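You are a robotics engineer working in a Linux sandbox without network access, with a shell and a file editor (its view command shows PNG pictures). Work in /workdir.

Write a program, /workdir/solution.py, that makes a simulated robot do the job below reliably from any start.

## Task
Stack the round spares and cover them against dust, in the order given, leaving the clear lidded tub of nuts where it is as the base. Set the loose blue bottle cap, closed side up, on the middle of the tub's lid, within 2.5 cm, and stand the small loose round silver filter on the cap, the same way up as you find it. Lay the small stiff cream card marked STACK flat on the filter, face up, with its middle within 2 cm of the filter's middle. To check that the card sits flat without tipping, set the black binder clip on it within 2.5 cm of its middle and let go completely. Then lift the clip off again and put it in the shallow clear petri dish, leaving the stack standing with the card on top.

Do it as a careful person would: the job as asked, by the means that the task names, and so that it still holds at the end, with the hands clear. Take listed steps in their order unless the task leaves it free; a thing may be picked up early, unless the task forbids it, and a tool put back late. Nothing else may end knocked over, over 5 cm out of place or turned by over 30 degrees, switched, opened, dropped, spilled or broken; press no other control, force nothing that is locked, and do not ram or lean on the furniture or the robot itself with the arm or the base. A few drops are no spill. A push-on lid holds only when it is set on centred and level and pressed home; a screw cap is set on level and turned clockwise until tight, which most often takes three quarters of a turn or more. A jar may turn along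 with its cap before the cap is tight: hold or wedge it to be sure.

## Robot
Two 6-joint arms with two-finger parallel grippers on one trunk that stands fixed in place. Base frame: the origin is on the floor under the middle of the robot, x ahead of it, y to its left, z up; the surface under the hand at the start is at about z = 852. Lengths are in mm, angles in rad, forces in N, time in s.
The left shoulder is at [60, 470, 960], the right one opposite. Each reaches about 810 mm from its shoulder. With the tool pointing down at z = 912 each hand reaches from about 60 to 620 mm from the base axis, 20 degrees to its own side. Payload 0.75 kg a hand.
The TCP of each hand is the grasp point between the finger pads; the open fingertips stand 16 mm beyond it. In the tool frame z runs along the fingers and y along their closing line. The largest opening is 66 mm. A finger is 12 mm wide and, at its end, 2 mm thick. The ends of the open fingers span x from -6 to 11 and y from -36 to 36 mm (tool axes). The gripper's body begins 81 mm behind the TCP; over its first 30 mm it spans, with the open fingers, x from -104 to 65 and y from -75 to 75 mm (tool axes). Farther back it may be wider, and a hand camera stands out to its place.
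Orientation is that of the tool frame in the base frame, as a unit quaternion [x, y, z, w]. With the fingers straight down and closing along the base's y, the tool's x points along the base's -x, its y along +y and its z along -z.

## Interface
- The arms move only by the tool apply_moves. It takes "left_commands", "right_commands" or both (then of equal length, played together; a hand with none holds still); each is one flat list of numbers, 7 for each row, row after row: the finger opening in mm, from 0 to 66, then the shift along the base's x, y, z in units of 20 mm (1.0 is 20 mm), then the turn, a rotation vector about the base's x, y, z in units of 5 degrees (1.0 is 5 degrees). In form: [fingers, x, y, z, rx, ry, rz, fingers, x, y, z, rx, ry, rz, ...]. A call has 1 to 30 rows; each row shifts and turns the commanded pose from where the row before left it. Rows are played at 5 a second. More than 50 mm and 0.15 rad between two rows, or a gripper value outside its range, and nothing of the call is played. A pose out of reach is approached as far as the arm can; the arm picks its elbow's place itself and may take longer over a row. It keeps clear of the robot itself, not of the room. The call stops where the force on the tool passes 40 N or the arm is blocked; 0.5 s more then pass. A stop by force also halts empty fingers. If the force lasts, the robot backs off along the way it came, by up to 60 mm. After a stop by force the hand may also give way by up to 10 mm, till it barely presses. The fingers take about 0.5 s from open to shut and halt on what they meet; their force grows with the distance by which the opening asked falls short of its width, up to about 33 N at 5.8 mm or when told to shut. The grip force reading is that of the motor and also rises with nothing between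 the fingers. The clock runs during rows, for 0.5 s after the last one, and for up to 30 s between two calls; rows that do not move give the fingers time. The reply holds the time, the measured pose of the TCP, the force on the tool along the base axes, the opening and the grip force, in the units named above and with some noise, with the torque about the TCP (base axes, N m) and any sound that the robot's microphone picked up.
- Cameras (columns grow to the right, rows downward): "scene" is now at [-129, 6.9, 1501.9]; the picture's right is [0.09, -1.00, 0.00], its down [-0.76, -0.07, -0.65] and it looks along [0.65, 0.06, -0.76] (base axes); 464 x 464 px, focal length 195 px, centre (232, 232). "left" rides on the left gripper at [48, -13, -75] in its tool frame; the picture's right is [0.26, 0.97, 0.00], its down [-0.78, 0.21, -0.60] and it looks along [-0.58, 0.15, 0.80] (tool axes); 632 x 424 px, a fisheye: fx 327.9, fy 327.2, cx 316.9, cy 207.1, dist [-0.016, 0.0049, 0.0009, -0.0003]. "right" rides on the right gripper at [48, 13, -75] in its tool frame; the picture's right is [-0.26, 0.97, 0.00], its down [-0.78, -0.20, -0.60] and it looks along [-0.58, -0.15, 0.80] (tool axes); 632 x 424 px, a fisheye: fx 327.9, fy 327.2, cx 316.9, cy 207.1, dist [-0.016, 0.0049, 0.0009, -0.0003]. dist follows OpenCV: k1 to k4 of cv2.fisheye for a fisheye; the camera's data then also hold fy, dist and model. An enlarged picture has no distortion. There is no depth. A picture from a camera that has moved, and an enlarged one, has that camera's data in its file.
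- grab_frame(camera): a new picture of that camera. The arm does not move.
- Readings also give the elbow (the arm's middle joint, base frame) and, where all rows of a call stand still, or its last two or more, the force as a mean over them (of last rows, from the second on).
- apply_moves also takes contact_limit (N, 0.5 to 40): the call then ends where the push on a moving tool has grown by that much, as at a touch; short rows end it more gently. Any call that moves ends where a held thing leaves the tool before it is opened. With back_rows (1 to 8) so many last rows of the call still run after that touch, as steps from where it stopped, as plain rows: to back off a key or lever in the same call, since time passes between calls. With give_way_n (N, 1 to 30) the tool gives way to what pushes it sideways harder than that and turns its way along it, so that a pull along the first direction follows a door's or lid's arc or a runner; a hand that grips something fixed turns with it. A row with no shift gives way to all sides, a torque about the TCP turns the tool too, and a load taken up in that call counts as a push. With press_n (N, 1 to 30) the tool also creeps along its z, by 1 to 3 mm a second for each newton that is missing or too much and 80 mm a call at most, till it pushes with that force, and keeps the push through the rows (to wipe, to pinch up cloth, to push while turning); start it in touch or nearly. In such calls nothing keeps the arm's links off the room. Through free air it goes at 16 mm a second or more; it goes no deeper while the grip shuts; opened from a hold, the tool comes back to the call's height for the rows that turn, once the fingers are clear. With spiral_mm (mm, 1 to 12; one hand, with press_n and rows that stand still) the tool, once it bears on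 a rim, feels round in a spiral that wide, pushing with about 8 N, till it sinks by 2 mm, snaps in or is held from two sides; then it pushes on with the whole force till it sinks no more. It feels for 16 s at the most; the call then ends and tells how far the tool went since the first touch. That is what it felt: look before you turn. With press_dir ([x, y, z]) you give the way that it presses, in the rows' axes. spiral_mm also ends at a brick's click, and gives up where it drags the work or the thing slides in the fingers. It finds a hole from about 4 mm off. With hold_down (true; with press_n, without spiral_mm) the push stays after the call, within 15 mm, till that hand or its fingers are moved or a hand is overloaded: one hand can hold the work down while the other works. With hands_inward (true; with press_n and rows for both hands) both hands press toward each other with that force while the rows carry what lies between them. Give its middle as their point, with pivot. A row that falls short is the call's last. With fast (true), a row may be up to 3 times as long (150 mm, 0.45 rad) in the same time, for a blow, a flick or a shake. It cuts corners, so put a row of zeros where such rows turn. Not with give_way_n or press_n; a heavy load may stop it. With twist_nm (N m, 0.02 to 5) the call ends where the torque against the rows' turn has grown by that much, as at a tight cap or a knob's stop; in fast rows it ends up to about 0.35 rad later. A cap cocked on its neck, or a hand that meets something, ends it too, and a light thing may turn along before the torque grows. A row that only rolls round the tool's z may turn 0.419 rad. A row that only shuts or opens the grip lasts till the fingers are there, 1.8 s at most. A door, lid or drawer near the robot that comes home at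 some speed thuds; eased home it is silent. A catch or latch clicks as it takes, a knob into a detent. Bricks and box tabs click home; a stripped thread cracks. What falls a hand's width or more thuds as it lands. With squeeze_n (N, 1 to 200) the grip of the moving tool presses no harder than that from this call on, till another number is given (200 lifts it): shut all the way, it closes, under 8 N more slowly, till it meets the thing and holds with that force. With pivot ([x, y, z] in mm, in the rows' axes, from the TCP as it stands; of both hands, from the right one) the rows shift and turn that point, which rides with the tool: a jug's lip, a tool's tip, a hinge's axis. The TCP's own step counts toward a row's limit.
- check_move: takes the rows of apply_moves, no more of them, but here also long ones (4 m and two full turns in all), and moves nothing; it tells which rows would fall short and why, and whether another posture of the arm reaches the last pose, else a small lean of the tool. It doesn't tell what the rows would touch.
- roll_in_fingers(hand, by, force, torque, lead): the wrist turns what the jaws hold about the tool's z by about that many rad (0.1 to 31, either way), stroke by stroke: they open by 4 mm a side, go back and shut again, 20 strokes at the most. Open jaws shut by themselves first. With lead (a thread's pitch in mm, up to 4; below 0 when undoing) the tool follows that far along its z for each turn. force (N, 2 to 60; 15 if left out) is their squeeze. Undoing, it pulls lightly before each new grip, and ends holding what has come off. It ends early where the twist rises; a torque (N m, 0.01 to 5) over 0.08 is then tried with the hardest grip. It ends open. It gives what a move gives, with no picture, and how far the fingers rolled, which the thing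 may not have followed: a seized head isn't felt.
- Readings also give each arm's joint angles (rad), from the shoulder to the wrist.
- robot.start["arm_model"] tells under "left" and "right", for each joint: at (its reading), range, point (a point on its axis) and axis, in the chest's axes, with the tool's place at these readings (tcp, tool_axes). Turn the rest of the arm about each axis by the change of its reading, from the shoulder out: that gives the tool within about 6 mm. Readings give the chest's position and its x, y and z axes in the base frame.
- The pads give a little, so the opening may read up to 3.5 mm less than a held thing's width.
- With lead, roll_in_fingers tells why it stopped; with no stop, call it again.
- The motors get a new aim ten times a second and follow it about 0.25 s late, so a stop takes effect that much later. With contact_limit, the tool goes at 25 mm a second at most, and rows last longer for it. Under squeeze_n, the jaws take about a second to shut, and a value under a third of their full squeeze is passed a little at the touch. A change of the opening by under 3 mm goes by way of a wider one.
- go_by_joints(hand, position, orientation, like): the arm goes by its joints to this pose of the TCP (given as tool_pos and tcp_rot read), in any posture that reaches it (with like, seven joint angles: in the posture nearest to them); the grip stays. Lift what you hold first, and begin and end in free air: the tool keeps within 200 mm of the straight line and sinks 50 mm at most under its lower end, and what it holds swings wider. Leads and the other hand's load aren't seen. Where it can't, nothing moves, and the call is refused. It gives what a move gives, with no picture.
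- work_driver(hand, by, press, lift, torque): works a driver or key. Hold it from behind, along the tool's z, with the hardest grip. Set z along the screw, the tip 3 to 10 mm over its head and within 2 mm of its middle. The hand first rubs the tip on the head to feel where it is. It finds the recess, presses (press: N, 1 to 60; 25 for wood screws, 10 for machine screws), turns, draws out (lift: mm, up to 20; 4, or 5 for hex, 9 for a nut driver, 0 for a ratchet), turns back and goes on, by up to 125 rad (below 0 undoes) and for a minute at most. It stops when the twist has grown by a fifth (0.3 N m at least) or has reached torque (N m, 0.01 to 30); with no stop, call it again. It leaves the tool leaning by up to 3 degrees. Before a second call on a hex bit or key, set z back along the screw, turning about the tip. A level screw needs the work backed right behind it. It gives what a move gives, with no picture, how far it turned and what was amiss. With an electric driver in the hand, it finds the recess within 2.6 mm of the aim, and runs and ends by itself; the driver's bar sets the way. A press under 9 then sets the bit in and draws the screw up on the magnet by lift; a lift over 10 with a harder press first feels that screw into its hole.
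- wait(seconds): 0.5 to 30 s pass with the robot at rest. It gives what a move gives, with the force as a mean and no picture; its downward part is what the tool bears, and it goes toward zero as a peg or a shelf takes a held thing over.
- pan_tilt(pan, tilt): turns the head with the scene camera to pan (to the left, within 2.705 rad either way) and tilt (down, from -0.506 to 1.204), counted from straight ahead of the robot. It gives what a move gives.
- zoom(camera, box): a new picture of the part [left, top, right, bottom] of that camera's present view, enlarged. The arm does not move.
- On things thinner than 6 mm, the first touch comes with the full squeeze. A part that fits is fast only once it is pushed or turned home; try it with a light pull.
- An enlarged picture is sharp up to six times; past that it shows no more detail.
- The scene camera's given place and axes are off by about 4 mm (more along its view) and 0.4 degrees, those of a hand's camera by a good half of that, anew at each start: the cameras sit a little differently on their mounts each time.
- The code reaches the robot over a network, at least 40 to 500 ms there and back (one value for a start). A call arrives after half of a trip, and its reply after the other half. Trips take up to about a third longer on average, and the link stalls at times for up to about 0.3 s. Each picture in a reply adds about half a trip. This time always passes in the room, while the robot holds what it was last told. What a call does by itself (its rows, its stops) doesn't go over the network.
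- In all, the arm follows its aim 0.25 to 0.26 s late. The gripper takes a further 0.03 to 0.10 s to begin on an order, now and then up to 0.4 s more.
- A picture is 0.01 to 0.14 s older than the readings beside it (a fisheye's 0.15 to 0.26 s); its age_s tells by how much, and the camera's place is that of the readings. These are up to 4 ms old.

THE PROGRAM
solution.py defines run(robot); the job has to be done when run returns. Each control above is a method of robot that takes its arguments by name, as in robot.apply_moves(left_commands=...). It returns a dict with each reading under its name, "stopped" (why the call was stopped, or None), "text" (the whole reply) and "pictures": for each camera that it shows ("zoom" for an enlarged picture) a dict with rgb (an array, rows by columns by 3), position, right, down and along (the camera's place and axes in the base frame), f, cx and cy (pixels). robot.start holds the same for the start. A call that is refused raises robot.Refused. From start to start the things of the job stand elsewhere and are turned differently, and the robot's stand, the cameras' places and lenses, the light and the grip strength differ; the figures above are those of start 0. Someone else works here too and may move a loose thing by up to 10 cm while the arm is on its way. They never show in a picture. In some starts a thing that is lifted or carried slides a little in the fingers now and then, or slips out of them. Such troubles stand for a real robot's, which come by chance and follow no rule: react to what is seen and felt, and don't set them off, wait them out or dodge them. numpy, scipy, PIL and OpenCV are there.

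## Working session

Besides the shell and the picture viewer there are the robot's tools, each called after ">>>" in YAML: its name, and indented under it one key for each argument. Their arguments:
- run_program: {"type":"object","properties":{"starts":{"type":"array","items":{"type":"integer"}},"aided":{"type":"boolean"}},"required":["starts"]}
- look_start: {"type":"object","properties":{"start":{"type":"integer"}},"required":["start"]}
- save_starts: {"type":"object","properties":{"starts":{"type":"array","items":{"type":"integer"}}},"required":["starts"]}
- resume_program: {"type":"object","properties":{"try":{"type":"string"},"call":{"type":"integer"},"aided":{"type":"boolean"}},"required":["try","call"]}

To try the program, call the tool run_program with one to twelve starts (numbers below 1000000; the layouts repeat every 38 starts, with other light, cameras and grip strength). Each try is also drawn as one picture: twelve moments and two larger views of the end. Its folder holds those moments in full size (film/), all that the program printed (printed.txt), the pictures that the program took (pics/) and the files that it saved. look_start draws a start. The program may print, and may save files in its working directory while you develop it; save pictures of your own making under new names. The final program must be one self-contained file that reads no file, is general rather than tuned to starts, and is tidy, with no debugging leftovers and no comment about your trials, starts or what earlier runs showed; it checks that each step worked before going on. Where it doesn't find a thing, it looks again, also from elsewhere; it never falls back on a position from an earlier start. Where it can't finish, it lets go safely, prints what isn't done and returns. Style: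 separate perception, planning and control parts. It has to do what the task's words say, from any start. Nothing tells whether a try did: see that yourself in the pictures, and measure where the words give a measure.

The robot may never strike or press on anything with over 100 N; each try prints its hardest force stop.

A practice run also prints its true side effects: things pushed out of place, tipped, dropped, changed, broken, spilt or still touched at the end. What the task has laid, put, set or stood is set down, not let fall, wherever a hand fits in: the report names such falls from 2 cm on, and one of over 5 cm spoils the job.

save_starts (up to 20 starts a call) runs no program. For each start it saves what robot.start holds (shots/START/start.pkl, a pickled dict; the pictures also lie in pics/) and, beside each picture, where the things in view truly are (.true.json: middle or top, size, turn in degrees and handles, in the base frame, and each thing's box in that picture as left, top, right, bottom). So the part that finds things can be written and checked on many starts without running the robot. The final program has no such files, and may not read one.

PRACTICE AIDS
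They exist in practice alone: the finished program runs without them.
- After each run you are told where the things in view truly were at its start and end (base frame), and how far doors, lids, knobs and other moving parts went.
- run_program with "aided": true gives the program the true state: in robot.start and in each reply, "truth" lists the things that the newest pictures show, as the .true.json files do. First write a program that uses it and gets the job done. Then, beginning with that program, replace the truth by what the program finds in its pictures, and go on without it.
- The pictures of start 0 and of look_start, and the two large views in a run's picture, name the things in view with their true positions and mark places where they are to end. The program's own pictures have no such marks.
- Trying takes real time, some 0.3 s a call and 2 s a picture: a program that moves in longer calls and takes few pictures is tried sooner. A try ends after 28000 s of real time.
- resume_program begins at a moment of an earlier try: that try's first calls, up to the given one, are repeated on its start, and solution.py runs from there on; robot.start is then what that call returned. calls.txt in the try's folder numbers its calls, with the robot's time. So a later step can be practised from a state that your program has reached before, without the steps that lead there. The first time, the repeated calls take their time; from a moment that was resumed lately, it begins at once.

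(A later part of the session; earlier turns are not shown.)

View /workdir/view/a.png

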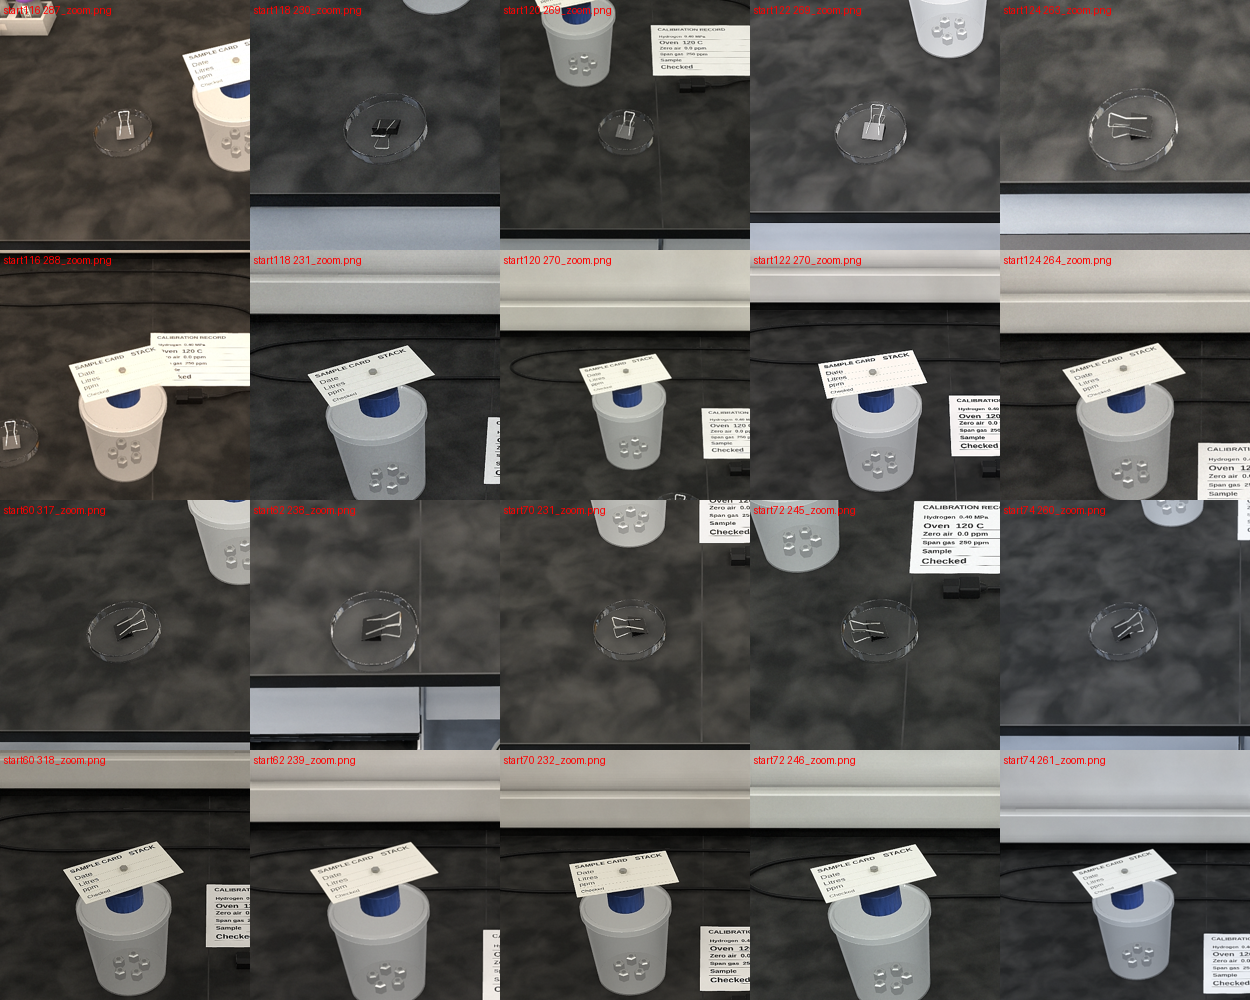

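```bash
cd /workdir && sed -n 1,560p solution.py
```

```text
"""Stack a cap, a filter and a card on a tub, test the card with a binder clip, put the clip away.

Lengths are in mm, angles in rad, places in the robot's base frame.  The parts of the file:

  geometry    arm kinematics and camera models
  perception  self-calibration on the bench's pattern; finding and measuring the things
  planning    hand poses and paths that are in reach and clear of the things
  control     moving the soft-jointed arms and the fingers
  job         the steps, each checked before the next
"""
from dataclasses import dataclass, field, replace
from itertools import product
from typing import Callable, NamedTuple

import cv2
import numpy as np
from scipy.optimize import least_squares
from scipy.spatial.transform import Rotation
from scipy.stats import qmc

BENCH_Z = 852.0
UP = np.array([0.0, 0.0, 1.0])
SIDES = ("left", "right")


class Trouble(Exception):
    """A step could not be done."""


class Mishap(Trouble):
    """Something went wrong that another attempt may mend."""


class Slip(Mishap):
    """A hand has lost what it held."""

    def __init__(self, side):
        super().__init__(f"the {side} hand has lost what it held")
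        self.side = side


# ======================================================================================
# Geometry
# ======================================================================================

UPPER_ARM = np.array([59.55, 0.0, 300.0])
FOREARM = 300.0
WRIST_TO_TCP = 200.0
JOINT_RANGE = np.array([[-3.054, 3.054], [-1.815, 1.221], [0.035, 3.106],
                        [-3.054, 3.054], [-1.832, 2.199], [-3.054, 3.054]])


def about_y(angle):
    c, s = np.cos(angle), np.sin(angle)
    return np.array([[c, 0.0, s], [0.0, 1.0, 0.0], [-s, 0.0, c]])


def about_z(angle):
    c, s = np.cos(angle), np.sin(angle)
    return np.array([[c, -s, 0.0], [s, c, 0.0], [0.0, 0.0, 1.0]])


def turn_by(vector):
    return cv2.Rodrigues(np.asarray(vector, float))[0]


def turn_of(matrix):
    return Rotation.from_matrix(matrix).as_rotvec()


def norm(vectors):
    return np.linalg.norm(vectors, axis=-1)


def unit(vectors):
    return vectors / np.maximum(norm(vectors), 1e-9)[..., None]


def wrap(angle, period=2 * np.pi):
    return (angle + period / 2) % period - period / 2


def bearing(vector):
    return np.arctan2(vector[1], vector[0])


@dataclass(frozen=True, eq=False)
class Pose:
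    """A frame: its origin and its axes (as columns)."""
    at: np.ndarray
    axes: np.ndarray = field(default_factory=lambda: np.eye(3))

    def __matmul__(self, inner):
        return Pose(self.outward(inner.at), self.axes @ inner.axes)

    def outward(self, points):
        return np.asarray(points) @ self.axes.T + self.at

    def inward(self, points):
        return (np.asarray(points) - self.at) @ self.axes

    def inverse(self):
        return Pose(-self.at @ self.axes, self.axes.T)

    def shifted(self, shift):
        return Pose(self.at + shift, self.axes)

    def nudged(self, change):
        """Shifted by change[:3] and turned about its origin by change[3:] (outer axes)."""
        return Pose(self.at + change[:3], turn_by(change[3:]) @ self.axes)

    def change_to(self, other):
        return np.r_[other.at - self.at, turn_of(other.axes @ self.axes.T)]

    @property
    def yaw(self):
        return bearing(self.axes[:, 0])

    @property
    def lean(self):
        return np.arccos(np.clip(self.axes[2, 2], -1.0, 1.0))


def level_pose(at, yaw=0.0):
    return Pose(np.array(at, float), about_z(yaw))


def hand_axes(heading, tilt, roll=0.0):
    """Fingers swung from straight down towards `heading` by `tilt`, then rolled."""
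    return about_z(heading) @ about_y(np.pi - tilt) @ about_z(roll)


@dataclass(frozen=True, eq=False)
class Kinematics:
    """An arm's geometry; the left arm's roll joints count the other way round (`mirror`)."""
    shoulder: np.ndarray
    mirror: float

    def chain(self, joints):
        """The elbow, the wrist and the pose of the TCP."""
        axes = about_z(self.mirror * joints[0]) @ about_y(joints[1])
        elbow = self.shoulder + axes @ UPPER_ARM
        axes = axes @ about_y(joints[2])
        wrist = elbow + FOREARM * axes[:, 2]
        axes = axes @ about_z(self.mirror * joints[3]) @ about_y(joints[4]) @ about_z(self.mirror * joints[5])
        return elbow, wrist, Pose(wrist + WRIST_TO_TCP * axes[:, 2], axes)

    def forward(self, joints):
        return self.chain(joints)[2]

    def jacobian(self, joints):
        pose = self.forward(joints)
        return np.array([pose.change_to(self.forward(joints + step)) / 1e-4 for step in 1e-4 * np.eye(6)]).T

    def postures(self, pose, margin=0.1):
        """The elbow-up joint vectors that give this pose, `margin` inside the joints' ranges."""
        upper = norm(UPPER_ARM)
        wrist = pose.at - WRIST_TO_TCP * pose.axes[:, 2] - self.shoulder
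        span = norm(wrist)
        if not 100.0 < span < upper + FOREARM:
            return []
        heading, slope = bearing(wrist), np.arctan2(norm(wrist[:2]), wrist[2])
        above = np.arccos((upper ** 2 + span ** 2 - FOREARM ** 2) / (2 * upper * span))
        below = np.arccos((FOREARM ** 2 + span ** 2 - upper ** 2) / (2 * FOREARM * span))
        shoulder = slope - above - np.arctan2(UPPER_ARM[0], UPPER_ARM[2])
        rest = (about_z(heading) @ about_y(slope + below)).T @ pose.axes
        found = []
        for flip in (1.0, -1.0):
            joints = np.array([self.mirror * heading, shoulder, slope + below - shoulder,
                               self.mirror * np.arctan2(flip * rest[1, 2], flip * rest[0, 2]),
                               flip * np.arccos(np.clip(rest[2, 2], -1.0, 1.0)),
                               self.mirror * np.arctan2(flip * rest[2, 1], -flip * rest[2, 0])])
            if np.all(joints > JOINT_RANGE[:, 0] + margin) and np.all(joints < JOINT_RANGE[:, 1] - margin):
                found.append(joints)
        return found

    def nearest_posture(self, pose, joints):
        found = self.postures(pose, margin=0.03)
        return min(found, key=lambda other: np.abs(other - joints).sum()) if found else None

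    def sharpened(self, joints, pose):
        """Coarse joint readings, improved with the finer reading of the tool's pose."""
        weight = np.repeat([1 / 0.1, 1 / 0.0007], 3)
        slope = weight[:, None] * self.jacobian(joints)
        miss = weight * self.forward(joints).change_to(pose)
        return joints + np.linalg.solve(slope.T @ slope + np.eye(6) / 0.0007 ** 2, slope.T @ miss)


NOMINAL = {"left": Kinematics(np.array([60.0, 470.0, 960.0]), -1.0),
           "right": Kinematics(np.array([60.0, -470.0, 960.0]), 1.0)}


def block_surface(*spans, step=16.0):
    ticks = [np.linspace(low, high, int(np.ceil((high - low) / step)) + 1) for low, high in spans]
    points = np.stack(np.meshgrid(*ticks), -1).reshape(-1, 3)
    return points[(points[..., None] == np.array(spans)).any((1, 2))]


def finger_surface():
    """Points of the finger on the +y side when it is shut."""
    levels, sides = (-76, -55, -40, 16), ((-20, -26, -21, -3), (20, 26, 18, 8), (8, 7, 6, 0), (28, 28, 26, 2))
    points = []
    for z in (16, 10, 2, -8, -18, -29, -40, -48, -55, -66, -76):
        back, front, inner, outer = (np.interp(z, levels, side) for side in sides)
        points += [(x, y, z) for x in (back, (back + front) / 2, front) for y in (inner, outer)]
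    return np.array(points)


# The hand, in its own frame
OPEN = 66.0
PINCH = np.array([2.5, 0.0, 12.0])  # where the fingertips meet
TIP = np.array([8.0, 0.0, 16.0])  # the corner of the shut fingertips that is lowest when they slant
FINGER = finger_surface()
PALM = [block_surface((-32, 22), (-76, 76), (-105, -73)), block_surface((-40, 25), (-30, 30), (-200, -105)),
        block_surface((-115, -60), (-26, 26), (-141, -94)), block_surface((41, 65), (-26, 26), (-97, -73))]
ARM_RADIUS = 45.0


def finger_parts(hand, opening):
    finger = FINGER + [0.0, opening / 2, 0.0]
    return [hand.outward(finger), hand.outward(finger * [1.0, -1.0, 1.0])]


def arm_parts(model, joints, opening):
    """Sets of points whose convex hulls hold the fingers, the hand and the forearm."""
    elbow, wrist, hand = model.chain(joints)
    ball = ARM_RADIUS * np.vstack([np.eye(3), -np.eye(3)])
    return finger_parts(hand, opening) + [hand.outward(part) for part in PALM] + [np.r_[elbow + ball, wrist + ball]]


@dataclass(frozen=True, eq=False)
class View:
    """A picture, the pose of its camera (axes: right, down, along) and its lens."""
    camera: str
    rgb: np.ndarray
    pose: Pose
    focal: np.ndarray
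    centre: np.ndarray
    fisheye: np.ndarray = None
    motors: np.ndarray = None
    opening: float = 66.0
    hidden: np.ndarray = None  # the pixels that a hand covers

    @property
    def size(self):
        return np.array(self.rgb.shape[1::-1])

    @property
    def visible(self):
        return np.ones(self.rgb.shape[:2], bool) if self.hidden is None else ~self.hidden

    def project(self, points):
        """Pixel (column, row) of each point; far outside the picture if it lies behind."""
        local = self.pose.inward(points)
        if self.fisheye is None:
            flat = local[..., :2] / np.maximum(local[..., 2:], 1e-3)
        else:
            radius = np.maximum(norm(local[..., :2]), 1e-9)
            angle = np.minimum(np.arctan2(radius, local[..., 2]), 1.6)
            flat = local[..., :2] * (angle * self._stretch(angle) / radius)[..., None]
        return np.clip(self.centre + self.focal * flat, -2e4, 2e4)

    def rays(self, pixels):
        flat = (np.asarray(pixels, float) - self.centre) / self.focal
        if self.fisheye is not None:
            radius = angle = np.maximum(norm(flat), 1e-9)
            for _ in range(4):
                angle = radius / self._stretch(angle)
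            flat = flat * (np.tan(np.minimum(angle, 1.5)) / radius)[..., None]
        return unit(np.concatenate([flat, np.ones_like(flat[..., :1])], -1)) @ self.pose.axes.T

    def on_level(self, pixels, height):
        return meet_level(self.pose.at, self.rays(pixels), height)

    def shows(self, points, border=2.0):
        pixels = self.project(points)
        return np.all((pixels > border) & (pixels < self.size - 1 - border), axis=-1)

    def behind(self, parts, margin):
        """This view, with the pixels marked that these convex parts of the robot hide."""
        hidden = np.zeros(self.rgb.shape[:2], np.uint8)
        for points in parts:
            points = points[self.pose.inward(points)[:, 2] > 8.0]
            if len(points):
                outline = cv2.convexHull(self.project(points).astype(np.int32))
                cv2.fillConvexPoly(hidden, outline, 1)
                cv2.polylines(hidden, [outline], True, 1, 1 + 2 * round(margin * self.focal[0]))
        return replace(self, hidden=hidden > 0)

    def _stretch(self, angle):
        return 1 + sum(k * angle ** (2 * n + 2) for n, k in enumerate(self.fisheye))


def meet_level(origin, rays, height):
    return origin + rays * ((height - origin[2]) / np.minimum(rays[..., 2:], -1e-3))


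# ======================================================================================
# Perception: self-calibration on the bench's mottled pattern
# ======================================================================================

CELL = 2.0
BENCH_AREA = ((200.0, 860.0), (-500.0, 620.0))


def level_grid(area, height, cell):
    xs, ys = (np.arange(low, high, cell) for low, high in area)
    return np.stack([*np.meshgrid(xs, ys, indexing="ij"), np.full((len(xs), len(ys)), height)], -1)


BENCH_GRID = level_grid(BENCH_AREA, BENCH_Z, CELL)


def sample(image, pixels):
    """Values of an image at an array (rows x columns x 2) of sub-pixel places."""
    pixels = pixels.astype(np.float32)
    return cv2.remap(image, pixels[..., 0], pixels[..., 1], cv2.INTER_LINEAR,
                     borderMode=cv2.BORDER_REPLICATE)


def sample_all(image, pixels):
    """The same for a list of places of any length."""
    rows = pixels.reshape(len(pixels), -1, 2)
    values = np.concatenate([sample(image, part) for part in np.array_split(rows, len(rows) // 30000 + 1)])
    return values.reshape(pixels.shape[:-1] + image.shape[2:])


def blur(image, sigma):
    return cv2.GaussianBlur(image, (0, 0), sigma)


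def disc(radius):
    return cv2.getStructuringElement(cv2.MORPH_ELLIPSE, (2 * round(radius) + 1,) * 2)


def grow(mask, pixels):
    return cv2.dilate(mask.astype(np.uint8), disc(pixels)) > 0


def brightness(view):
    return np.log(view.rgb.astype(np.float32).mean(-1) + 4.0)


def bench_pattern(view, grid):
    """The band-passed picture laid on the bench, and where it shows bare bench."""
    pixels = view.project(grid)
    valid = view.shows(grid, 3.0) & (unit(grid - view.pose.at)[..., 2] < -0.3)
    valid &= sample(grow(~view.visible, 6).astype(np.uint8), pixels) == 0
    shade = sample(blur(brightness(view), 0.8), pixels)
    if valid.any():
        odd = np.abs(shade - np.percentile(shade[valid], 30)) > 0.75
        valid &= ~grow(odd & valid, 2)
    weight = valid.astype(np.float32)
    fine, coarse = (blur(shade * weight, s) / (blur(weight, s) + 1e-4) for s in (1.0, 8.0))
    return np.clip(fine - coarse, -0.3, 0.3) * weight, valid


def bench_map(tiles):
    """One pattern of the whole bench from the scene camera's enlarged tiles."""
    total, weights = 0.0, 1e-6
    for tile in tiles:
        pattern, valid = bench_pattern(tile, BENCH_GRID)
        weight = np.minimum(cv2.distanceTransform(valid.astype(np.uint8), cv2.DIST_L2, 3), 20.0)
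        total, weights = total + pattern * weight, weights + weight
    return (total / weights).astype(np.float32)


def peak_offset(before, peak, after):
    return 0.5 * (before - after) / np.minimum(before - 2 * peak + after, -1e-9)


def match_patterns(pattern, valid, reference, reach, half=9):
    """Grid cells of `pattern` and the cells of `reference` that show the same spot."""
    reference = np.pad(reference, reach)
    stride = 5 if reach < 20 else 8
    filled = cv2.blur(valid.astype(np.float32), (2 * half + 1,) * 2, borderType=cv2.BORDER_CONSTANT)
    pairs = []
    for i, j in stride * np.argwhere(filled[::stride, ::stride] > 0.85):
        patch = pattern[max(i - half, 0):i + half + 1, max(j - half, 0):j + half + 1]
        if patch.shape != (2 * half + 1,) * 2 or patch.std() < 0.008:
            continue
        window = reference[i - half:i + half + 2 * reach + 1, j - half:j + half + 2 * reach + 1]
        score = cv2.matchTemplate(window, patch, cv2.TM_CCOEFF_NORMED)
        a, b = np.unravel_index(score.argmax(), score.shape)
        if score[a, b] > 0.65 and 0 < min(a, b) and max(a, b) < 2 * reach:
            pairs.append([i, j, i + a - reach + peak_offset(*score[a - 1:a + 2, b]),
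                          j + b - reach + peak_offset(*score[a, b - 1:b + 2])])
    if len(pairs) < 25:
        return None
    pairs = np.array(pairs, np.float32)
    agree = cv2.findHomography(pairs[:, :2].copy(), pairs[:, 2:].copy(), cv2.RANSAC,
                               0.7 if reach < 5 else 2.0)[1]
    if agree is None or agree.sum() < max(25, 0.3 * len(pairs)):
        return None
    return pairs[agree.ravel() > 0]


class Calibration:
    """Joint offsets, camera mounts, arm bases and bench height that make all cameras agree."""

    ARM_SPREAD = np.r_[0.03, 0.015, 0.015, 0.06, 0.06, 0.06, [2.5] * 3, [0.004] * 3, 15.0, 15.0, 3.0]
    SPREAD = np.r_[ARM_SPREAD, ARM_SPREAD, [5.0] * 3, [0.007] * 3, 1.0]
    PART = {"left": slice(0, 15), "right": slice(15, 30), "scene": slice(30, 36)}

    def __init__(self, mounts):
        self.mounts = mounts
        self.errors = np.zeros(len(self.SPREAD))
        self.scene_pose = None
        self.reference = None
        self.sightings = {}
        self.matched = np.zeros(BENCH_GRID.shape[:2], np.float32)

    def set_map(self, tiles):
        self.scene_pose = tiles[0].pose
        self.reference = bench_map(tiles)

    @property
    def bench(self):
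        return BENCH_Z + self.errors[-1]

    def offsets(self, side):
        return self.errors[self.PART[side]][:6]

    def kinematics(self, side):
        return replace(NOMINAL[side], shoulder=NOMINAL[side].shoulder + self.errors[self.PART[side]][12:])

    def hand(self, view):
        return self.kinematics(view.camera).forward(view.motors + self.offsets(view.camera))

    def corrected(self, view):
        view = replace(view, pose=self._camera(view.camera, view.motors, self.errors))
        return view if view.camera == "scene" else view.behind(finger_parts(self.hand(view), view.opening), 0.015)

    def learn(self, view, reaches):
        """Match a hand camera's picture to the map, ever more narrowly; tell if that worked."""
        before = self.errors
        for reach in reaches:
            sighting = self._sight(self.corrected(view), reach)
            if sighting is None:
                self.sightings.pop(view, None)
                self.errors = before
                return False
            self.sightings[view] = sighting
            self._solve()
        return True

    def bare_spots(self):
        """Spots round which the cameras have seen the bench's own pattern and nothing on it."""
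        bare = cv2.boxFilter(self.matched, -1, (25, 25), normalize=False) >= 21
        return self._spots(unit(self.scene_pose.inward(BENCH_GRID[::15, ::15][bare[::15, ::15]])), self.errors)

    def misfit(self, side):
        """The angle by which this hand's pictures typically still disagree with the map."""
        misses = [norm(self._miss(view, self.errors)) for view in self.sightings if view.camera == side]
        return np.median(np.concatenate(misses)) if misses else np.inf

    def _camera(self, camera, motors, errors):
        part = errors[self.PART[camera]]
        if camera == "scene":
            return self.scene_pose.nudged(part)
        hand = NOMINAL[camera].forward(motors + part[:6]).shifted(part[12:])
        return hand @ self.mounts[camera].nudged(part[6:12])

    def _spots(self, scene_rays, errors):
        scene = self._camera("scene", None, errors)
        return meet_level(scene.at, scene_rays @ scene.axes.T, BENCH_Z + errors[-1])

    def _sight(self, view, reach):
        """Rays of the hand camera and of the scene camera to the same spots, in their own axes."""
        def scene_rays(cells):
            spots = BENCH_GRID[0, 0] + CELL * np.concatenate([cells, 0 * cells[..., :1]], -1)
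            return unit(self.scene_pose.inward(spots))

        grid = self._spots(unit(self.scene_pose.inward(BENCH_GRID)), self.errors)
        pairs = match_patterns(*bench_pattern(view, grid), self.reference, reach)
        if pairs is None:
            return None
        if reach < 5:
            self.matched[tuple(pairs[:, :2].astype(int).T)] = 1.0
        pairs = pairs[np.linspace(0, len(pairs) - 1, min(len(pairs), 120)).astype(int)].astype(float)
        own = unit(view.pose.inward(self._spots(scene_rays(pairs[:, :2]), self.errors)))
        return own, scene_rays(pairs[:, 2:])

    def _miss(self, view, errors):
        own, scene_rays = self.sightings[view]
        camera = self._camera(view.camera, view.motors, errors)
        return unit(camera.inward(self._spots(scene_rays, errors))) - own

    def _solve(self):
        def misses(scaled):
            errors = scaled * self.SPREAD
            rays = np.concatenate([self._miss(view, errors) for view in self.sightings])
            rays = rays / (1 + (norm(rays)[:, None] / 0.004) ** 2) ** 0.25
            return np.r_[rays.ravel() / 0.004, scaled]

        self.errors = least_squares(misses, self.errors / self.SPREAD, method="lm",
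                                    xtol=1e-4, ftol=1e-5).x * self.SPREAD


# ======================================================================================
# Perception: the things' shapes, and how they are matched to pictures
# ======================================================================================
# An edge is a row of 13 numbers: a point, the edge's direction there, the outward normals
# of the two faces that meet in it, and 1 if it shows only where it is part of the outline.


def edge_rows(points, directions, face, other_face, outline_only=False):
    parts = np.broadcast_arrays(points, unit(directions), face, other_face)
    return np.column_stack([*parts, np.full(len(points), float(outline_only))])


def spokes(count, start=0.0):
    angles = (np.arange(count) + start) * 2 * np.pi / count
    return np.column_stack([np.cos(angles), np.sin(angles), np.zeros(count)])


def rim(radius, height, facing=0.0, count=48):
    """A level circle: the top (1) or bottom (-1) edge of a cylinder, or (0) one seen from all sides."""
    outward = spokes(count)
    faces = (facing * UP, outward) if facing else (UP, -UP)
    return edge_rows(radius * outward + height * UP, np.cross(UP, outward), *faces)


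def flank(radii, heights, count=5):
    """The two straight lines that bound a cylinder or cone in a picture."""
    direction = (radii[1] - radii[0]) * spokes(48) + (heights[1] - heights[0]) * UP
    return np.vstack([edge_rows(radii[0] * spokes(48) + heights[0] * UP + share * direction, direction,
                                spokes(48, -0.5), spokes(48, 0.5), True)
                      for share in (np.arange(count) + 0.5) / count])


def line(corners, step, faces=(UP, -UP), outline_only=False):
    rows = []
    for start, end in zip(np.array(corners[:-1], float), np.array(corners[1:], float)):
        count = max(1, round(norm(end - start) / step))
        shares = (np.arange(count)[:, None] + 0.5) / count
        rows.append(edge_rows(start + shares * (end - start), end - start, *np.array(faces, float), outline_only))
    return np.vstack(rows)


def rectangle(length, width, height, step):
    return line([(length, width, height), (-length, width, height), (-length, -width, height),
                 (length, -width, height), (length, width, height)], step)


def block_outline(length, width, height):
    rows = []
    for outward in spokes(4):
        along = np.cross(UP, outward)
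        ends = [(outward + sign * along) * [length, width, 0.0] for sign in (-1.0, 1.0)]
        rows += [line([end + height * UP for end in ends], 8.0, (UP, outward), True),
                 line(ends, 8.0, (-UP, outward), True),
                 line([ends[1], ends[1] + height * UP], 8.0, (outward, along), True)]
    return np.vstack(rows)


def mirrored(edges):
    return np.vstack([edges, edges * np.r_[[1.0, -1.0, 1.0] * 4, 1.0]])
```

```bash
cd /workdir && sed -n 561,1090p solution.py
```

```text
def clip_edges():
    """The clip on its side: x runs from its mouth through its spine (the origin) to its handles."""
    top, side, back = (-0.45, 0.0, 0.9), (0.0, 1.0, 0.0), (1.0, 0.0, 0.0)
    mouth, shoulder, heel = (-19.4, 12.7, 2.0), (0.0, 12.7, 11.3), (0.0, 12.7, 1.6)
    return mirrored(np.vstack([
        line([(-19.4, 0.0, 2.0), mouth, shoulder, (0.0, 0.0, 11.3)], 2.5),
        line([mouth, heel], 3.0, (side, side)),
        line([heel, shoulder], 3.0, (side, back)),
        line([(-14.6, 8.0, 6.4), (4.0, 5.0, 14.7), (19.2, 7.8, 22.2), (19.2, 0.0, 22.2)], 2.5, (top, back)),
        line([(6.0, 5.3, 2.2), (19.1, 7.7, 2.2), (19.1, 0.0, 2.2)], 3.0)]))


CLIP_PLATE = np.array([(x, y, 11.3 + 0.48 * x)
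                       for x in np.arange(-17.5, -2.0, 1.5) for y in np.arange(-10.5, 11.0, 1.5)])


@dataclass(frozen=True, eq=False)
class Shape:
    """A thing as it stands: the origin is in the middle of its underside."""
    name: str
    radius: float
    height: float
    edges: np.ndarray = None
    colours: Callable = None
    tone: Callable = None
    half: tuple = None  # half its length and width, unless it is round
    wall: float = 0.0  # of a hollow thing
    symmetry: float = 0.0  # the turn after which it looks the same; 0 for round things
    detail: float = 0.25  # the finest edge detail that is worth looking at
    step: float = 2.5  # of the grid on which it is searched
    plain: np.ndarray = None  # points of a face that has one even shade

    def bounds(self, margin=0.0):
        side = self.radius + margin
        return np.array([[x, y, z] for x in (-side, side) for y in (-side, side) for z in (0.0, self.height)])

    def distance(self, points):
        """How far each point (given in the thing's frame) is outside it."""
        if self.half is None:
            beside = norm(points[..., :2]) - self.radius
        else:
            over = np.abs(points[..., :2]) - self.half
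            beside = norm(np.maximum(over, 0.0)) + np.minimum(over.max(-1), 0.0)
        if self.wall:
            beside = np.maximum(beside, -beside - self.wall)
        above = np.abs(points[..., 2] - self.height / 2) - self.height / 2
        return np.hypot(np.maximum(beside, 0.0), np.maximum(above, 0.0)) + np.minimum(np.maximum(beside, above), 0.0)

    def standing(self, play):
        """How far the six coordinates may be off when it stands level at a known height."""
        return np.array([play, play, 0.0, 0.0, 0.0, play / self.radius * (self.symmetry > 0)])

    def seen(self, eyes):
        """Which edges face each eye (given in the thing's frame)."""
        points, facing = self.edges[:, :3], []
        for normals in (self.edges[:, 6:9], self.edges[:, 9:12]):
            facing.append(eyes @ normals.T > (points * normals).sum(1))
        return np.where(self.edges[:, 12] > 0, facing[0] ^ facing[1], facing[0] | facing[1])


# Colour tests: rings of log colours on the thing and round it, both relative to the bench.
def typical(ring):
    return np.median(ring, axis=-2)


def shade_of(ring):
    return typical(ring).mean(-1)


def is_blue(on, _):
    red, green, blue = typical(on).T
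    return (blue - green > 0.2) & (green > red)


def is_bright(on, _):
    return shade_of(on) > 0.45


def is_pale(on, around):
    return is_bright(on, around) & (np.ptp(typical(on), axis=-1) < 0.4)


def is_pale_spot(on, around):
    return is_pale(on, around) & (shade_of(on) - shade_of(around) > 0.35)


def is_dark(on, _):
    return (shade_of(on) < 0.9) & (np.ptp(typical(on), axis=-1) < 0.3)


def is_on_dark(on, around):
    return is_dark(on, around) & (shade_of(around) < 0.8)


# Tones: what is kept of a picture (with `scale` pixels to the mm) when its edges are taken.
def without_print(image, scale):
    """Brightness with fine dark print wiped out, and how yellow each spot is."""
    yellow = cv2.medianBlur(image[..., :2].min(-1) - image[..., 2], 5)
    return np.dstack([cv2.morphologyEx(image.mean(-1), cv2.MORPH_CLOSE, disc(1.5 * scale)), 3.0 * yellow])


def silhouette(image, scale):
    """All that is much brighter than the bench, in one even shade."""
    shade = np.minimum(image.max(-1), 2.2 * np.percentile(image.max(-1), 25))
    return np.dstack([cv2.morphologyEx(shade, cv2.MORPH_CLOSE, disc(2.5 * scale))] * 2)


TUB = Shape("tub", 60.5, 122.0, np.vstack([rim(60.5, 122.0, 1, 72), flank((48.0, 57.0), (0.0, 108.0), 10),
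                                           rim(48.0, 0.0, -1)]), is_pale, detail=0.5, step=5.0)
CAP = Shape("cap", 23.5, 26.0, np.vstack([rim(23.3, 25.7, 1), flank((23.5, 23.5), (0.0, 25.0)),
                                          rim(23.5, 0.0, -1)]), is_blue)
FILTER = Shape("filter", 18.5, 22.0, np.vstack([rim(18.3, 14.4, 1), flank((18.5, 18.5), (6.8, 14.3), 3),
                                                rim(18.4, 6.8, -1), rim(14.7, 14.6, 0, 24)]), is_pale_spot)
CARD = Shape("card", 74.0, 0.4, rectangle(63.5, 38.0, 0.2, 4.0), is_bright, without_print,
             half=(63.5, 38.0), symmetry=np.pi, step=4.0)
BOX = Shape("glove box", 124.0, 66.0, block_outline(107.5, 61.0, 66.0), is_bright, silhouette,
            half=(107.5, 61.0), symmetry=np.pi, detail=0.8, step=6.0)
CLIP = Shape("clip", 23.0, 23.0, clip_edges(), is_dark, half=(20.0, 13.0), symmetry=2 * np.pi, detail=0.5, step=1.8,
             plain=CLIP_PLATE)
DISH = Shape("dish", 44.0, 14.0, np.vstack([rim(43.5, 14.0, 0, 64), rim(43.5, 1.0)]), is_on_dark,
             wall=4.0, detail=0.7, step=3.0)


def shares(support, seen, normals):
    """The mean support of the edges that are seen, for each of four directions in the picture."""
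    weights = (normals @ spokes(8)[:4, :2].T) ** 2
    return (support * seen) @ weights / (seen @ weights + 4.0)


def balanced(share):
    """One figure from the four shares, which is high only if all of them are."""
    return (share.min(-1) + share.mean(-1)) / 2


class EdgeImage:
    """The direction and strength of a picture's edges, at the scale that suits one thing."""

    def __init__(self, view, shape, place):
        self.view, self.shape = view, shape
        self.scale = view.focal[0] / norm(place - view.pose.at)
        self.grain = max(0.8, shape.detail * self.scale)
        image = view.rgb.astype(np.float32)
        if shape.tone:
            image = shape.tone(image, self.scale)
        image = blur(image, 0.7 * self.grain)
        across, down = (cv2.Sobel(image, cv2.CV_32F, *order) for order in ((1, 0), (0, 1)))
        tensor = blur(np.dstack([(across ** 2 - down ** 2).sum(-1), 2 * (across * down).sum(-1),
                                 (across ** 2 + down ** 2).sum(-1)]), self.grain)
        self.tensor = tensor / (6.0 * np.median(tensor[..., 2]) + 1.0)
        self.visible = view.visible.astype(np.uint8)
        self.visible[:2] = self.visible[-2:] = self.visible[:, :2] = self.visible[:, -2:] = 0

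    def busyness(self, places):
        """How much detail there is round each place."""
        detail = blur(self.tensor[..., 2] / (self.tensor[..., 2] + 1.0) * self.visible, 7.0 * self.scale)
        return sample_all(detail, self.view.project(places + self.shape.height / 3 * UP))

    def plainness(self, pose):
        """1, or less if there are dark marks on the thing's plain face: print has edges that suit any shape."""
        if self.shape.plain is None:
            return 1.0
        pixels = self.view.project(pose.outward(self.shape.plain))[None]
        shades = sample(blur(brightness(self.view), 0.8), pixels)[sample(self.visible, pixels) > 0]
        return np.clip(1.3 - np.ptp(np.percentile(shades, (8, 50))), 0.4, 1.0) if len(shades) else 1.0

    def agreement(self, yaws, places):
        """For each yaw and place, how much of the shape's edges the picture bears out."""
        view, shape = self.view, self.shape
        directions = self._directions(0.4 * shape.step)
        block = max(view.focal[0] / self.scale / 30.0, 5.0 * shape.step)
        blocks = np.unique(places // block, axis=0, return_inverse=True)[1].ravel()
        scores = np.zeros((len(yaws), len(places)))
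        for members in (blocks == number for number in range(blocks.max() + 1)):
            middle, rise = places[members].mean(0), shape.height / 2 * UP
            shifts = view.project(places[members] + rise) - view.project(middle + rise)
            for row, yaw in enumerate(yaws):
                _, pixels, normals = self._laid(level_pose(middle, yaw))
                scores[row, members] = self._score(directions, pixels + shifts[:, None], normals)
        return scores

    def support(self, leeway, amounts):
        """The same for each of these poses within a leeway, and the pixels of the shape's edges there."""
        points, _, normals = self._laid(leeway.pose)
        pixels = self.view.project(leeway.points_for(amounts, points))
        return self._score(self._directions(0.6), pixels, normals), pixels

    def trace(self, pose, reach):
        """The thing's points in view, the nearest fitting edge for each, its normal and a weight."""
        points, pixels, normals = self._laid(pose)
        shown = sample(self.visible, pixels[None])[0] > 0
        points, pixels, normals = points[shown], pixels[shown], normals[shown]
        if not shown.any():
            return points, pixels, normals, np.zeros(0)
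        steps = np.linspace(-1.0, 1.0, 31)
        reach = max(reach * self.scale, 2.5 * self.grain)
        spots = pixels[:, None] + reach * steps[:, None] * normals[:, None]
        strength = np.sqrt(np.maximum(self._along(sample(self.tensor, spots), normals[:, None]), 0.0))
        peaks = (strength[:, 1:-1] >= strength[:, :-2]) & (strength[:, 1:-1] >= strength[:, 2:])
        merit = peaks * np.sqrt(strength[:, 1:-1]) * np.exp(-1.5 * steps[1:-1] ** 2)
        best, rows = merit.argmax(1) + 1, np.arange(len(points))
        before, peak, after = (strength[rows, best + k] for k in (-1, 0, 1))
        offsets = reach * (steps[best] + np.clip(peak_offset(before, peak, after), -0.5, 0.5) / 15.0)
        weights = (merit.max(1) > 0) * peak ** 2 / (peak ** 2 + 1.0)
        return points, pixels + offsets[:, None] * normals, normals, weights

    def _directions(self, softness):
        return blur(self.tensor[..., :2] / (self.tensor[..., 2:] + 1.0), max(0.5, softness * self.scale))

    def _score(self, directions, pixels, normals):
        return balanced(shares(self._along(sample(directions, pixels), normals), sample(self.visible, pixels), normals))

    def _laid(self, pose):
        """The points of the edges that face the camera, their pixels, and the edges' normals there."""
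        edges = self.shape.edges[self.shape.seen(pose.inward(self.view.pose.at))]
        pixels = self.view.project(pose.outward(edges[:, :3]))
        along = unit(self.view.project(pose.outward(edges[:, :3] + 0.5 * edges[:, 3:6])) - pixels)
        return edges[:, :3], pixels, along[:, ::-1] * [1.0, -1.0]

    @staticmethod
    def _along(tensor, normals):
        across, down = normals[..., 0], normals[..., 1]
        return tensor[..., 0] * (across ** 2 - down ** 2) + tensor[..., 1] * 2 * across * down


class Fit(NamedTuple):
    pose: Pose
    quality: float  # the share of the shape's edges that the picture bears out


def best_of(fits):
    return max(fits, key=lambda fit: fit.quality)


class Leeway:
    """The poses that a thing may have: near `pose`, shifted along and turned about the axes of `pivot`.

    `spread` tells how far each of these six coordinates is likely to be off; 0 fixes it."""

    def __init__(self, pose, spread, pivot=None):
        self.pose, self.pivot = pose, pivot or Pose(pose.at)
        self.steps = np.diag(np.array(spread, float))[np.array(spread) > 0]

    def pose_for(self, amounts):
        change = amounts @ self.steps
        return self.pivot @ Pose(change[:3], turn_by(change[3:])) @ self.pivot.inverse() @ self.pose

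    def points_for(self, amounts, points):
        """Where the thing's points are for each row of amounts."""
        changes, points = amounts @ self.steps, self.pivot.inward(self.pose.outward(points))
        turns = Rotation.from_rotvec(changes[:, 3:]).as_matrix()
        return self.pivot.outward(points @ turns.transpose(0, 2, 1) + changes[:, None, :3])


def refine(image, leeway, reaches, amounts=None):
    """The pose that fits the picture's edges, each looked for within ever smaller reaches."""
    def misses(amounts):
        return ((image.view.project(leeway.pose_for(amounts).outward(points)) - found) * normals).sum(1) / image.grain

    def costs(amounts):
        miss = misses(amounts)
        return np.r_[np.sign(miss) * np.sqrt(weights * np.log1p(miss ** 2)), amounts]

    amounts = np.zeros(len(leeway.steps)) if amounts is None else amounts
    for reach in reaches:
        points, found, normals, weights = image.trace(leeway.pose_for(amounts), reach)
        amounts = least_squares(costs, amounts, method="lm", xtol=1e-4, ftol=1e-4).x
    support = weights * (np.abs(misses(amounts)) < 1.3)
    return Fit(leeway.pose_for(amounts), balanced(shares(support, support >= 0, normals))), norm(amounts)


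def best_fit(image, leeway, tries=4):
    """The best pose anywhere within the leeway."""
    amounts = 2.2 * (2.0 * qmc.Halton(len(leeway.steps), seed=0).random(2000) - 1.0)
    scores, pixels = image.support(leeway, amounts)
    starts = [None]
    for _ in range(tries):
        best = np.argmax(scores - 0.004 * (amounts ** 2).sum(1))
        starts.append(amounts[best])
        scores[norm(pixels - pixels[best]).mean(1) < 1.2 * image.scale] = -1.0
    fits = [refine(image, leeway, (1.5, 0.8, 0.5), start) for start in starts]
    return max(fits, key=lambda pair: pair[0].quality - 0.01 * pair[1] ** 2)[0]


CARD_WORDS = (  # "SAMPLE CARD", "STACK" and four headings: their spans along and across the card, and their darkness
    ((-57.0, -18.0), (26.0, 33.0), 0.43), ((-15.5, 11.0), (26.0, 33.0), 0.43), ((21.5, 56.5), (25.5, 33.5), 0.42),
    ((-56.5, -35.0), (10.5, 17.0), 0.3), ((-56.5, -32.0), (-3.5, 3.0), 0.27), ((-57.0, -38.0), (-15.5, -9.5), 0.3),
    ((-57.0, -29.0), (-30.0, -25.0), 0.23))


def ink_of(view, scale):
    """The fine dark marks in a picture, but for those on or beside something dark."""
    shade = brightness(view)
    paper = cv2.morphologyEx(shade, cv2.MORPH_CLOSE, disc(1.5 * scale))
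    clear = cv2.erode(paper, disc(1.5 * scale)) > cv2.dilate(paper, disc(8.0 * scale)) - 0.5
    return blur(np.minimum(paper - shade, 1.0) * (clear & view.visible), 1.2 * scale)


def without_rules(ink):
    """Ink that is laid out along a sheet, without the long lines that any sheet or ledge has."""
    return ink - cv2.blur(ink, (1, 25), borderType=cv2.BORDER_REPLICATE)


def card_print(grid):
    def within(values, span):
        return np.clip(np.minimum(values - span[0], span[1] - values) / 3.0 + 0.5, 0.0, 1.0)

    return without_rules(sum(darkness * within(grid[..., 0], along) * within(grid[..., 1], across)
                             for along, across, darkness in CARD_WORDS).astype(np.float32))


def read_card(view, frame, reach, yaws):
    """The card's pose in the plane of this frame, within `reach` of it, by the words that are printed on it."""
    ink = ink_of(view, view.focal[0] / norm(frame.at - view.pose.at))
    inner, outer = (level_grid([(3.0 - half - rim, half + rim - 2.0) for half in CARD.half], 0.0, CELL)
                    for rim in (0.0, reach + 2.0 * CELL))
    words, fits = card_print(inner), []
    own = np.sum(words ** 2)
    for yaw in yaws:
        turned = frame @ level_pose(np.zeros(3), yaw)
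        seen = without_rules(sample(ink, view.project(turned.outward(outer))))
        energy = cv2.matchTemplate(seen ** 2, np.ones_like(words), cv2.TM_CCORR)
        scores = cv2.matchTemplate(seen, words, cv2.TM_CCORR) / np.sqrt(own * np.maximum(energy, 0.1 * own))
        i, j = 1 + np.array(np.unravel_index(scores[1:-1, 1:-1].argmax(), scores[1:-1, 1:-1].shape))
        fine = np.clip([peak_offset(*scores[i - 1:i + 2, j]), peak_offset(*scores[i, j - 1:j + 2]), 0.0], -0.5, 0.5)
        fits.append(Fit(turned @ Pose(outer[i, j] - inner[0, 0] + CELL * fine), scores[i, j]))
    return best_of(fits)


def colour_fits(view, shape, places):
    """At which places the picture's colours would suit the thing."""
    image = np.log(view.rgb.astype(np.float32) + 4.0)
    shade = image.mean(-1)
    bench = np.median(image[np.abs(shade - np.percentile(shade, 25)) < 0.15], axis=0)
    scale = view.focal[0] / np.median(norm(places - view.pose.at))
    image = blur(image - bench, max(1.0, 2.0 * scale))
    middle = places + min(shape.height, shape.edges[:, 2].max()) * UP
    rings = [sample_all(image, view.project(middle[:, None] + radius * spokes(count)))
             for radius, count in ((0.42 * shape.radius, 11), (1.5 * shape.radius + 5.0, 5))]
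    return shape.colours(*rings) & view.shows(middle)


# ======================================================================================
# Perception: looking for the things and measuring them
# ======================================================================================

SEARCH_AREA = ((220.0, 780.0), (-400.0, 520.0))
TILE_MIDDLES = np.array([(x, y, BENCH_Z) for x, ys in ((360, (420, 220, 20, -180, -380)), (610, (420, 180, -60, -300)))
                         for y in ys])
CONVINCING = {TUB: 0.45, CAP: 0.38, FILTER: 0.45, CARD: 0.64, BOX: 0.26, CLIP: 0.38, DISH: 0.34}
PRESENT = 0.32  # the least quality of a fit from close by that bears out a thing's expected place
TOP_FACE = {CAP: 18.0, FILTER: 6.7}  # the radius of the part of its top by which a thing's two ends are told apart
LID_RIM, TOOLBOX_HEIGHT = 133.0, 185.0


def candidates(view, shape, places, count=4):
    """The likeliest poses, well apart, of a thing that stands at one of these places."""
    if shape is CARD:
        middle = places.mean(0)
        return [read_card(view, level_pose(middle), norm(places - middle).max(), np.radians(np.arange(0, 360, 2.5)))]
    image = EdgeImage(view, shape, np.median(places, axis=0))
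    if shape is CLIP:
        busyness = image.busyness(places)
        places = places[busyness >= min(0.28, busyness.max())]
    yaws = np.arange(0.0, max(shape.symmetry, 0.01), 1.5 * shape.step / shape.radius)
    scores = image.agreement(yaws, places)
    found = []
    for _ in range(count):
        turn, place = np.unravel_index(scores.argmax(), scores.shape)
        if scores[turn, place] < 0.05:
            break
        leeway = Leeway(level_pose(places[place], yaws[turn]), shape.standing(1.5 * shape.step))
        fit = refine(image, leeway, (shape.step, 0.5 * shape.step, 0.5))[0]
        found.append(Fit(fit.pose, (0.6 * fit.quality + 0.4 * scores[turn, place]) * image.plainness(fit.pose)))
        scores[np.ix_(np.abs(wrap(yaws - yaws[turn])) < 0.6, norm(places - places[place]) < 12.0)] = 0.0
    return found


def search(shape, views, places):
    """The poses at which the thing seems to stand, each place judged in the picture that holds it best."""
    middles = places + shape.height / 2 * UP
    best = np.argmin([np.abs(view.project(middles) - view.size / 2).max(-1) for view in views], axis=0)
    fits = []
    for number, view in enumerate(views):
        chosen = places[(best == number) & view.shows(middles)]
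        chosen = chosen[colour_fits(view, shape, chosen)] if len(chosen) else chosen
        fits += candidates(view, shape, chosen) if len(chosen) else []
    return fits


def places_about(shape, middle, reach):
    places = level_grid([(value - reach, value + reach) for value in middle[:2]], middle[2], shape.step)
    return places[norm(places - middle) < reach]


def shortlist(shape, fits, count=3):
    """The poses of the best fits that lie apart from each other."""
    least, poses = 0.6 * max([0.8 * CONVINCING[shape], *(fit.quality for fit in fits)]), []
    for fit in sorted(fits, key=lambda fit: -fit.quality):
        if fit.quality > least and all(norm(fit.pose.at - pose.at) > 3.0 * shape.step for pose in poses):
            poses.append(fit.pose)
    return poses[:count]


def find_toolbox(view, bench):
    """A block that holds the toolbox, by its yellow lid, and the block's pose; None if none is in view."""
    red, green, blue = view.rgb.astype(float).transpose(2, 0, 1)
    yellow = ((red > 2.0 * blue + 25.0) & (green > 1.5 * blue + 10.0) & (red > green)).astype(np.uint8)
    count, labels, sizes, _ = cv2.connectedComponentsWithStats(cv2.morphologyEx(yellow, cv2.MORPH_OPEN, disc(2)))
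    if count < 2 or sizes[1:, cv2.CC_STAT_AREA].max() < 400:
        return None
    lid = view.on_level(np.argwhere(labels == 1 + sizes[1:, cv2.CC_STAT_AREA].argmax())[:, ::-1], bench + LID_RIM)
    low, high = lid.min(0)[:2], lid.max(0)[:2]
    return (Shape("toolbox", norm(high - low) / 2, TOOLBOX_HEIGHT, half=tuple((high - low) / 2)),
            level_pose(np.r_[(low + high) / 2, bench]))


def top_mottle(view, shape, pose):
    """How much the shade varies over the middle of a round thing's top."""
    spots = np.vstack([share * TOP_FACE[shape] * spokes(16, 2.0 * share) for share in np.linspace(0.28, 1.0, 5)])
    shades = sample(blur(brightness(view), 0.8), view.project(pose.outward(spots + shape.height * UP))[None])
    return np.ptp(np.percentile(shades, (5, 95)))


def is_same(shape, pose, other):
    return norm(pose.at - other.at) < 8.0 and abs(wrap(pose.yaw - other.yaw, shape.symmetry or 0.1)) < 0.3


class Eyes:
    """Takes the pictures and measures things in them."""

    def __init__(self, link):
        self.link = link

    def tile(self, camera, middle, reach=110.0):
        return self.link.close_up(camera, middle + reach * spokes(8))

    def close_up(self, camera, shape, pose):
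        return self.link.close_up(camera, pose.outward(shape.bounds(10.0)))

    def measure(self, camera, shape, *leeways):
        """The thing's pose in a new picture; each of the ever wider leeways has to give a clearly better fit."""
        pose = leeways[0].pose
        image = EdgeImage(self.close_up(camera, shape, pose), shape, pose.at)
        fits = [best_fit(image, leeway) for leeway in leeways]
        fit = best_of(Fit(fit.pose, fit.quality - 0.05 * rank) for rank, fit in enumerate(fits))
        if shape is CARD and camera == "scene" and fit.quality < 0.6:  # glare can wipe out its edges
            return best_of([fit, read_card(image.view, pose, 12.0, np.radians(np.arange(-12.0, 12.5)))])
        return fit


# ======================================================================================
# Planning
# ======================================================================================

STAND_OFF = 55.0  # how far behind its grip the hand stops for a look
RISE = 14.0  # the last part of the way down, which the wrist does alone
AMPLE = 30.0  # clearance beyond which more is worth nothing
DEAR = 6.0  # the cost of a plan beyond which the thing is first brought to a better place
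TILTS = np.radians([5.0, 15.0, 25.0, 35.0, 42.0, 47.0, 51.0, 54.0, 57.0])
LEANS = (0.0, 0.04, 0.08)  # by which a thing may be set down askew, for the sake of the arm's reach
HEADINGS = np.radians(np.arange(-180.0, 180.0, 7.5))
LIFTS = np.array([[0.0, -lift, lift * fold, 0.0, 0.0, 0.0]
                  for lift in (0.1, 0.2, 0.3, 0.45, 0.6, 0.8) for fold in (0.0, 0.6, 1.0)])
LIGHT_JOINTS = [0, 3, 4, 5]  # those with little friction
BUT_ELBOW = [0, 1, 3, 4, 5]
BALANCE = {CLIP: np.array([-4.0, 0.0, 0.0])}  # the point of the underside that the weight rests on


class Room:
    """What is known to be where."""

    def __init__(self, calibration, places=(), failed_grips=()):
        self.calibration = calibration
        self.places, self.failed_grips = dict(places), list(failed_grips)

    def supposing(self, changes):
        return Room(self.calibration, {**self.places, **changes}, self.failed_grips)

    @property
    def bench(self):
        return self.calibration.bench

    def top_of(self, shape):
        """The middle of the surface on which another thing can rest."""
        return self.places[shape].at + (shape.wall or shape.height) * UP

    def support_of(self, shape, at=None):
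        """The highest thing under this one, as it stands or if it were `at` a place; None for the bench."""
        at = self.places[shape].at if at is None else at
        rises = {other: at - self.top_of(other) for other in self.places if other is not shape}
        under = [other for other, rise in rises.items() if rise[2] > -4.5 and norm(rise[:2]) < other.radius]
        return min(under, key=lambda other: rises[other][2], default=None)

    def rests_on(self, shape, support, within):
        return (self.support_of(shape) is support
                and norm((self.places[shape].at - self.top_of(support)) * [1.0, 1.0, within / 4.5]) < within)

    def landing(self, shape, at):
        """The spot on which a thing comes to rest if it is let go at this place."""
        support = self.support_of(shape, at)
        return np.r_[at[:2], self.top_of(support)[2] if support else self.bench]

    def free_spots(self, shape):
        """Bare spots of the bench with room for this thing and the fingers."""
        spots = self.calibration.bare_spots()
        others = [other.distance(pose.inward(spots)) for other, pose in self.places.items() if other is not shape]
        return spots[np.min(others, axis=0) > shape.radius + 25.0]

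    def distance(self, points, without=None):
        """How far each point is from the bench and the things."""
        things = [shape.distance(pose.inward(points)) for shape, pose in self.places.items() if shape is not without]
        return np.min([points[:, 2] - self.bench, *things], axis=0)

    def clearances(self, model, joints, opening, without=None):
        """The room that is left round the fingers, whose tips may touch down, and round the rest of the arm."""
        elbow, wrist, hand = model.chain(joints)
        fingers = self.distance(np.vstack(finger_parts(hand.shifted(4.0 * UP), opening)), without)
        palm = self.distance(hand.outward(np.vstack(PALM)))
        forearm = self.distance(np.linspace(wrist, elbow, 8)) - ARM_RADIUS
        return fingers.min(), min(palm.min(), forearm.min())


class Grip(NamedTuple):
    """A way to hold a thing."""
    hand: Pose  # in the thing's frame
    opening: float  # of the fingers before they shut
    cost: float = 0.0
    yielding: Pose = Pose(np.zeros(3))  # how the thing moves as the fingers shut
```

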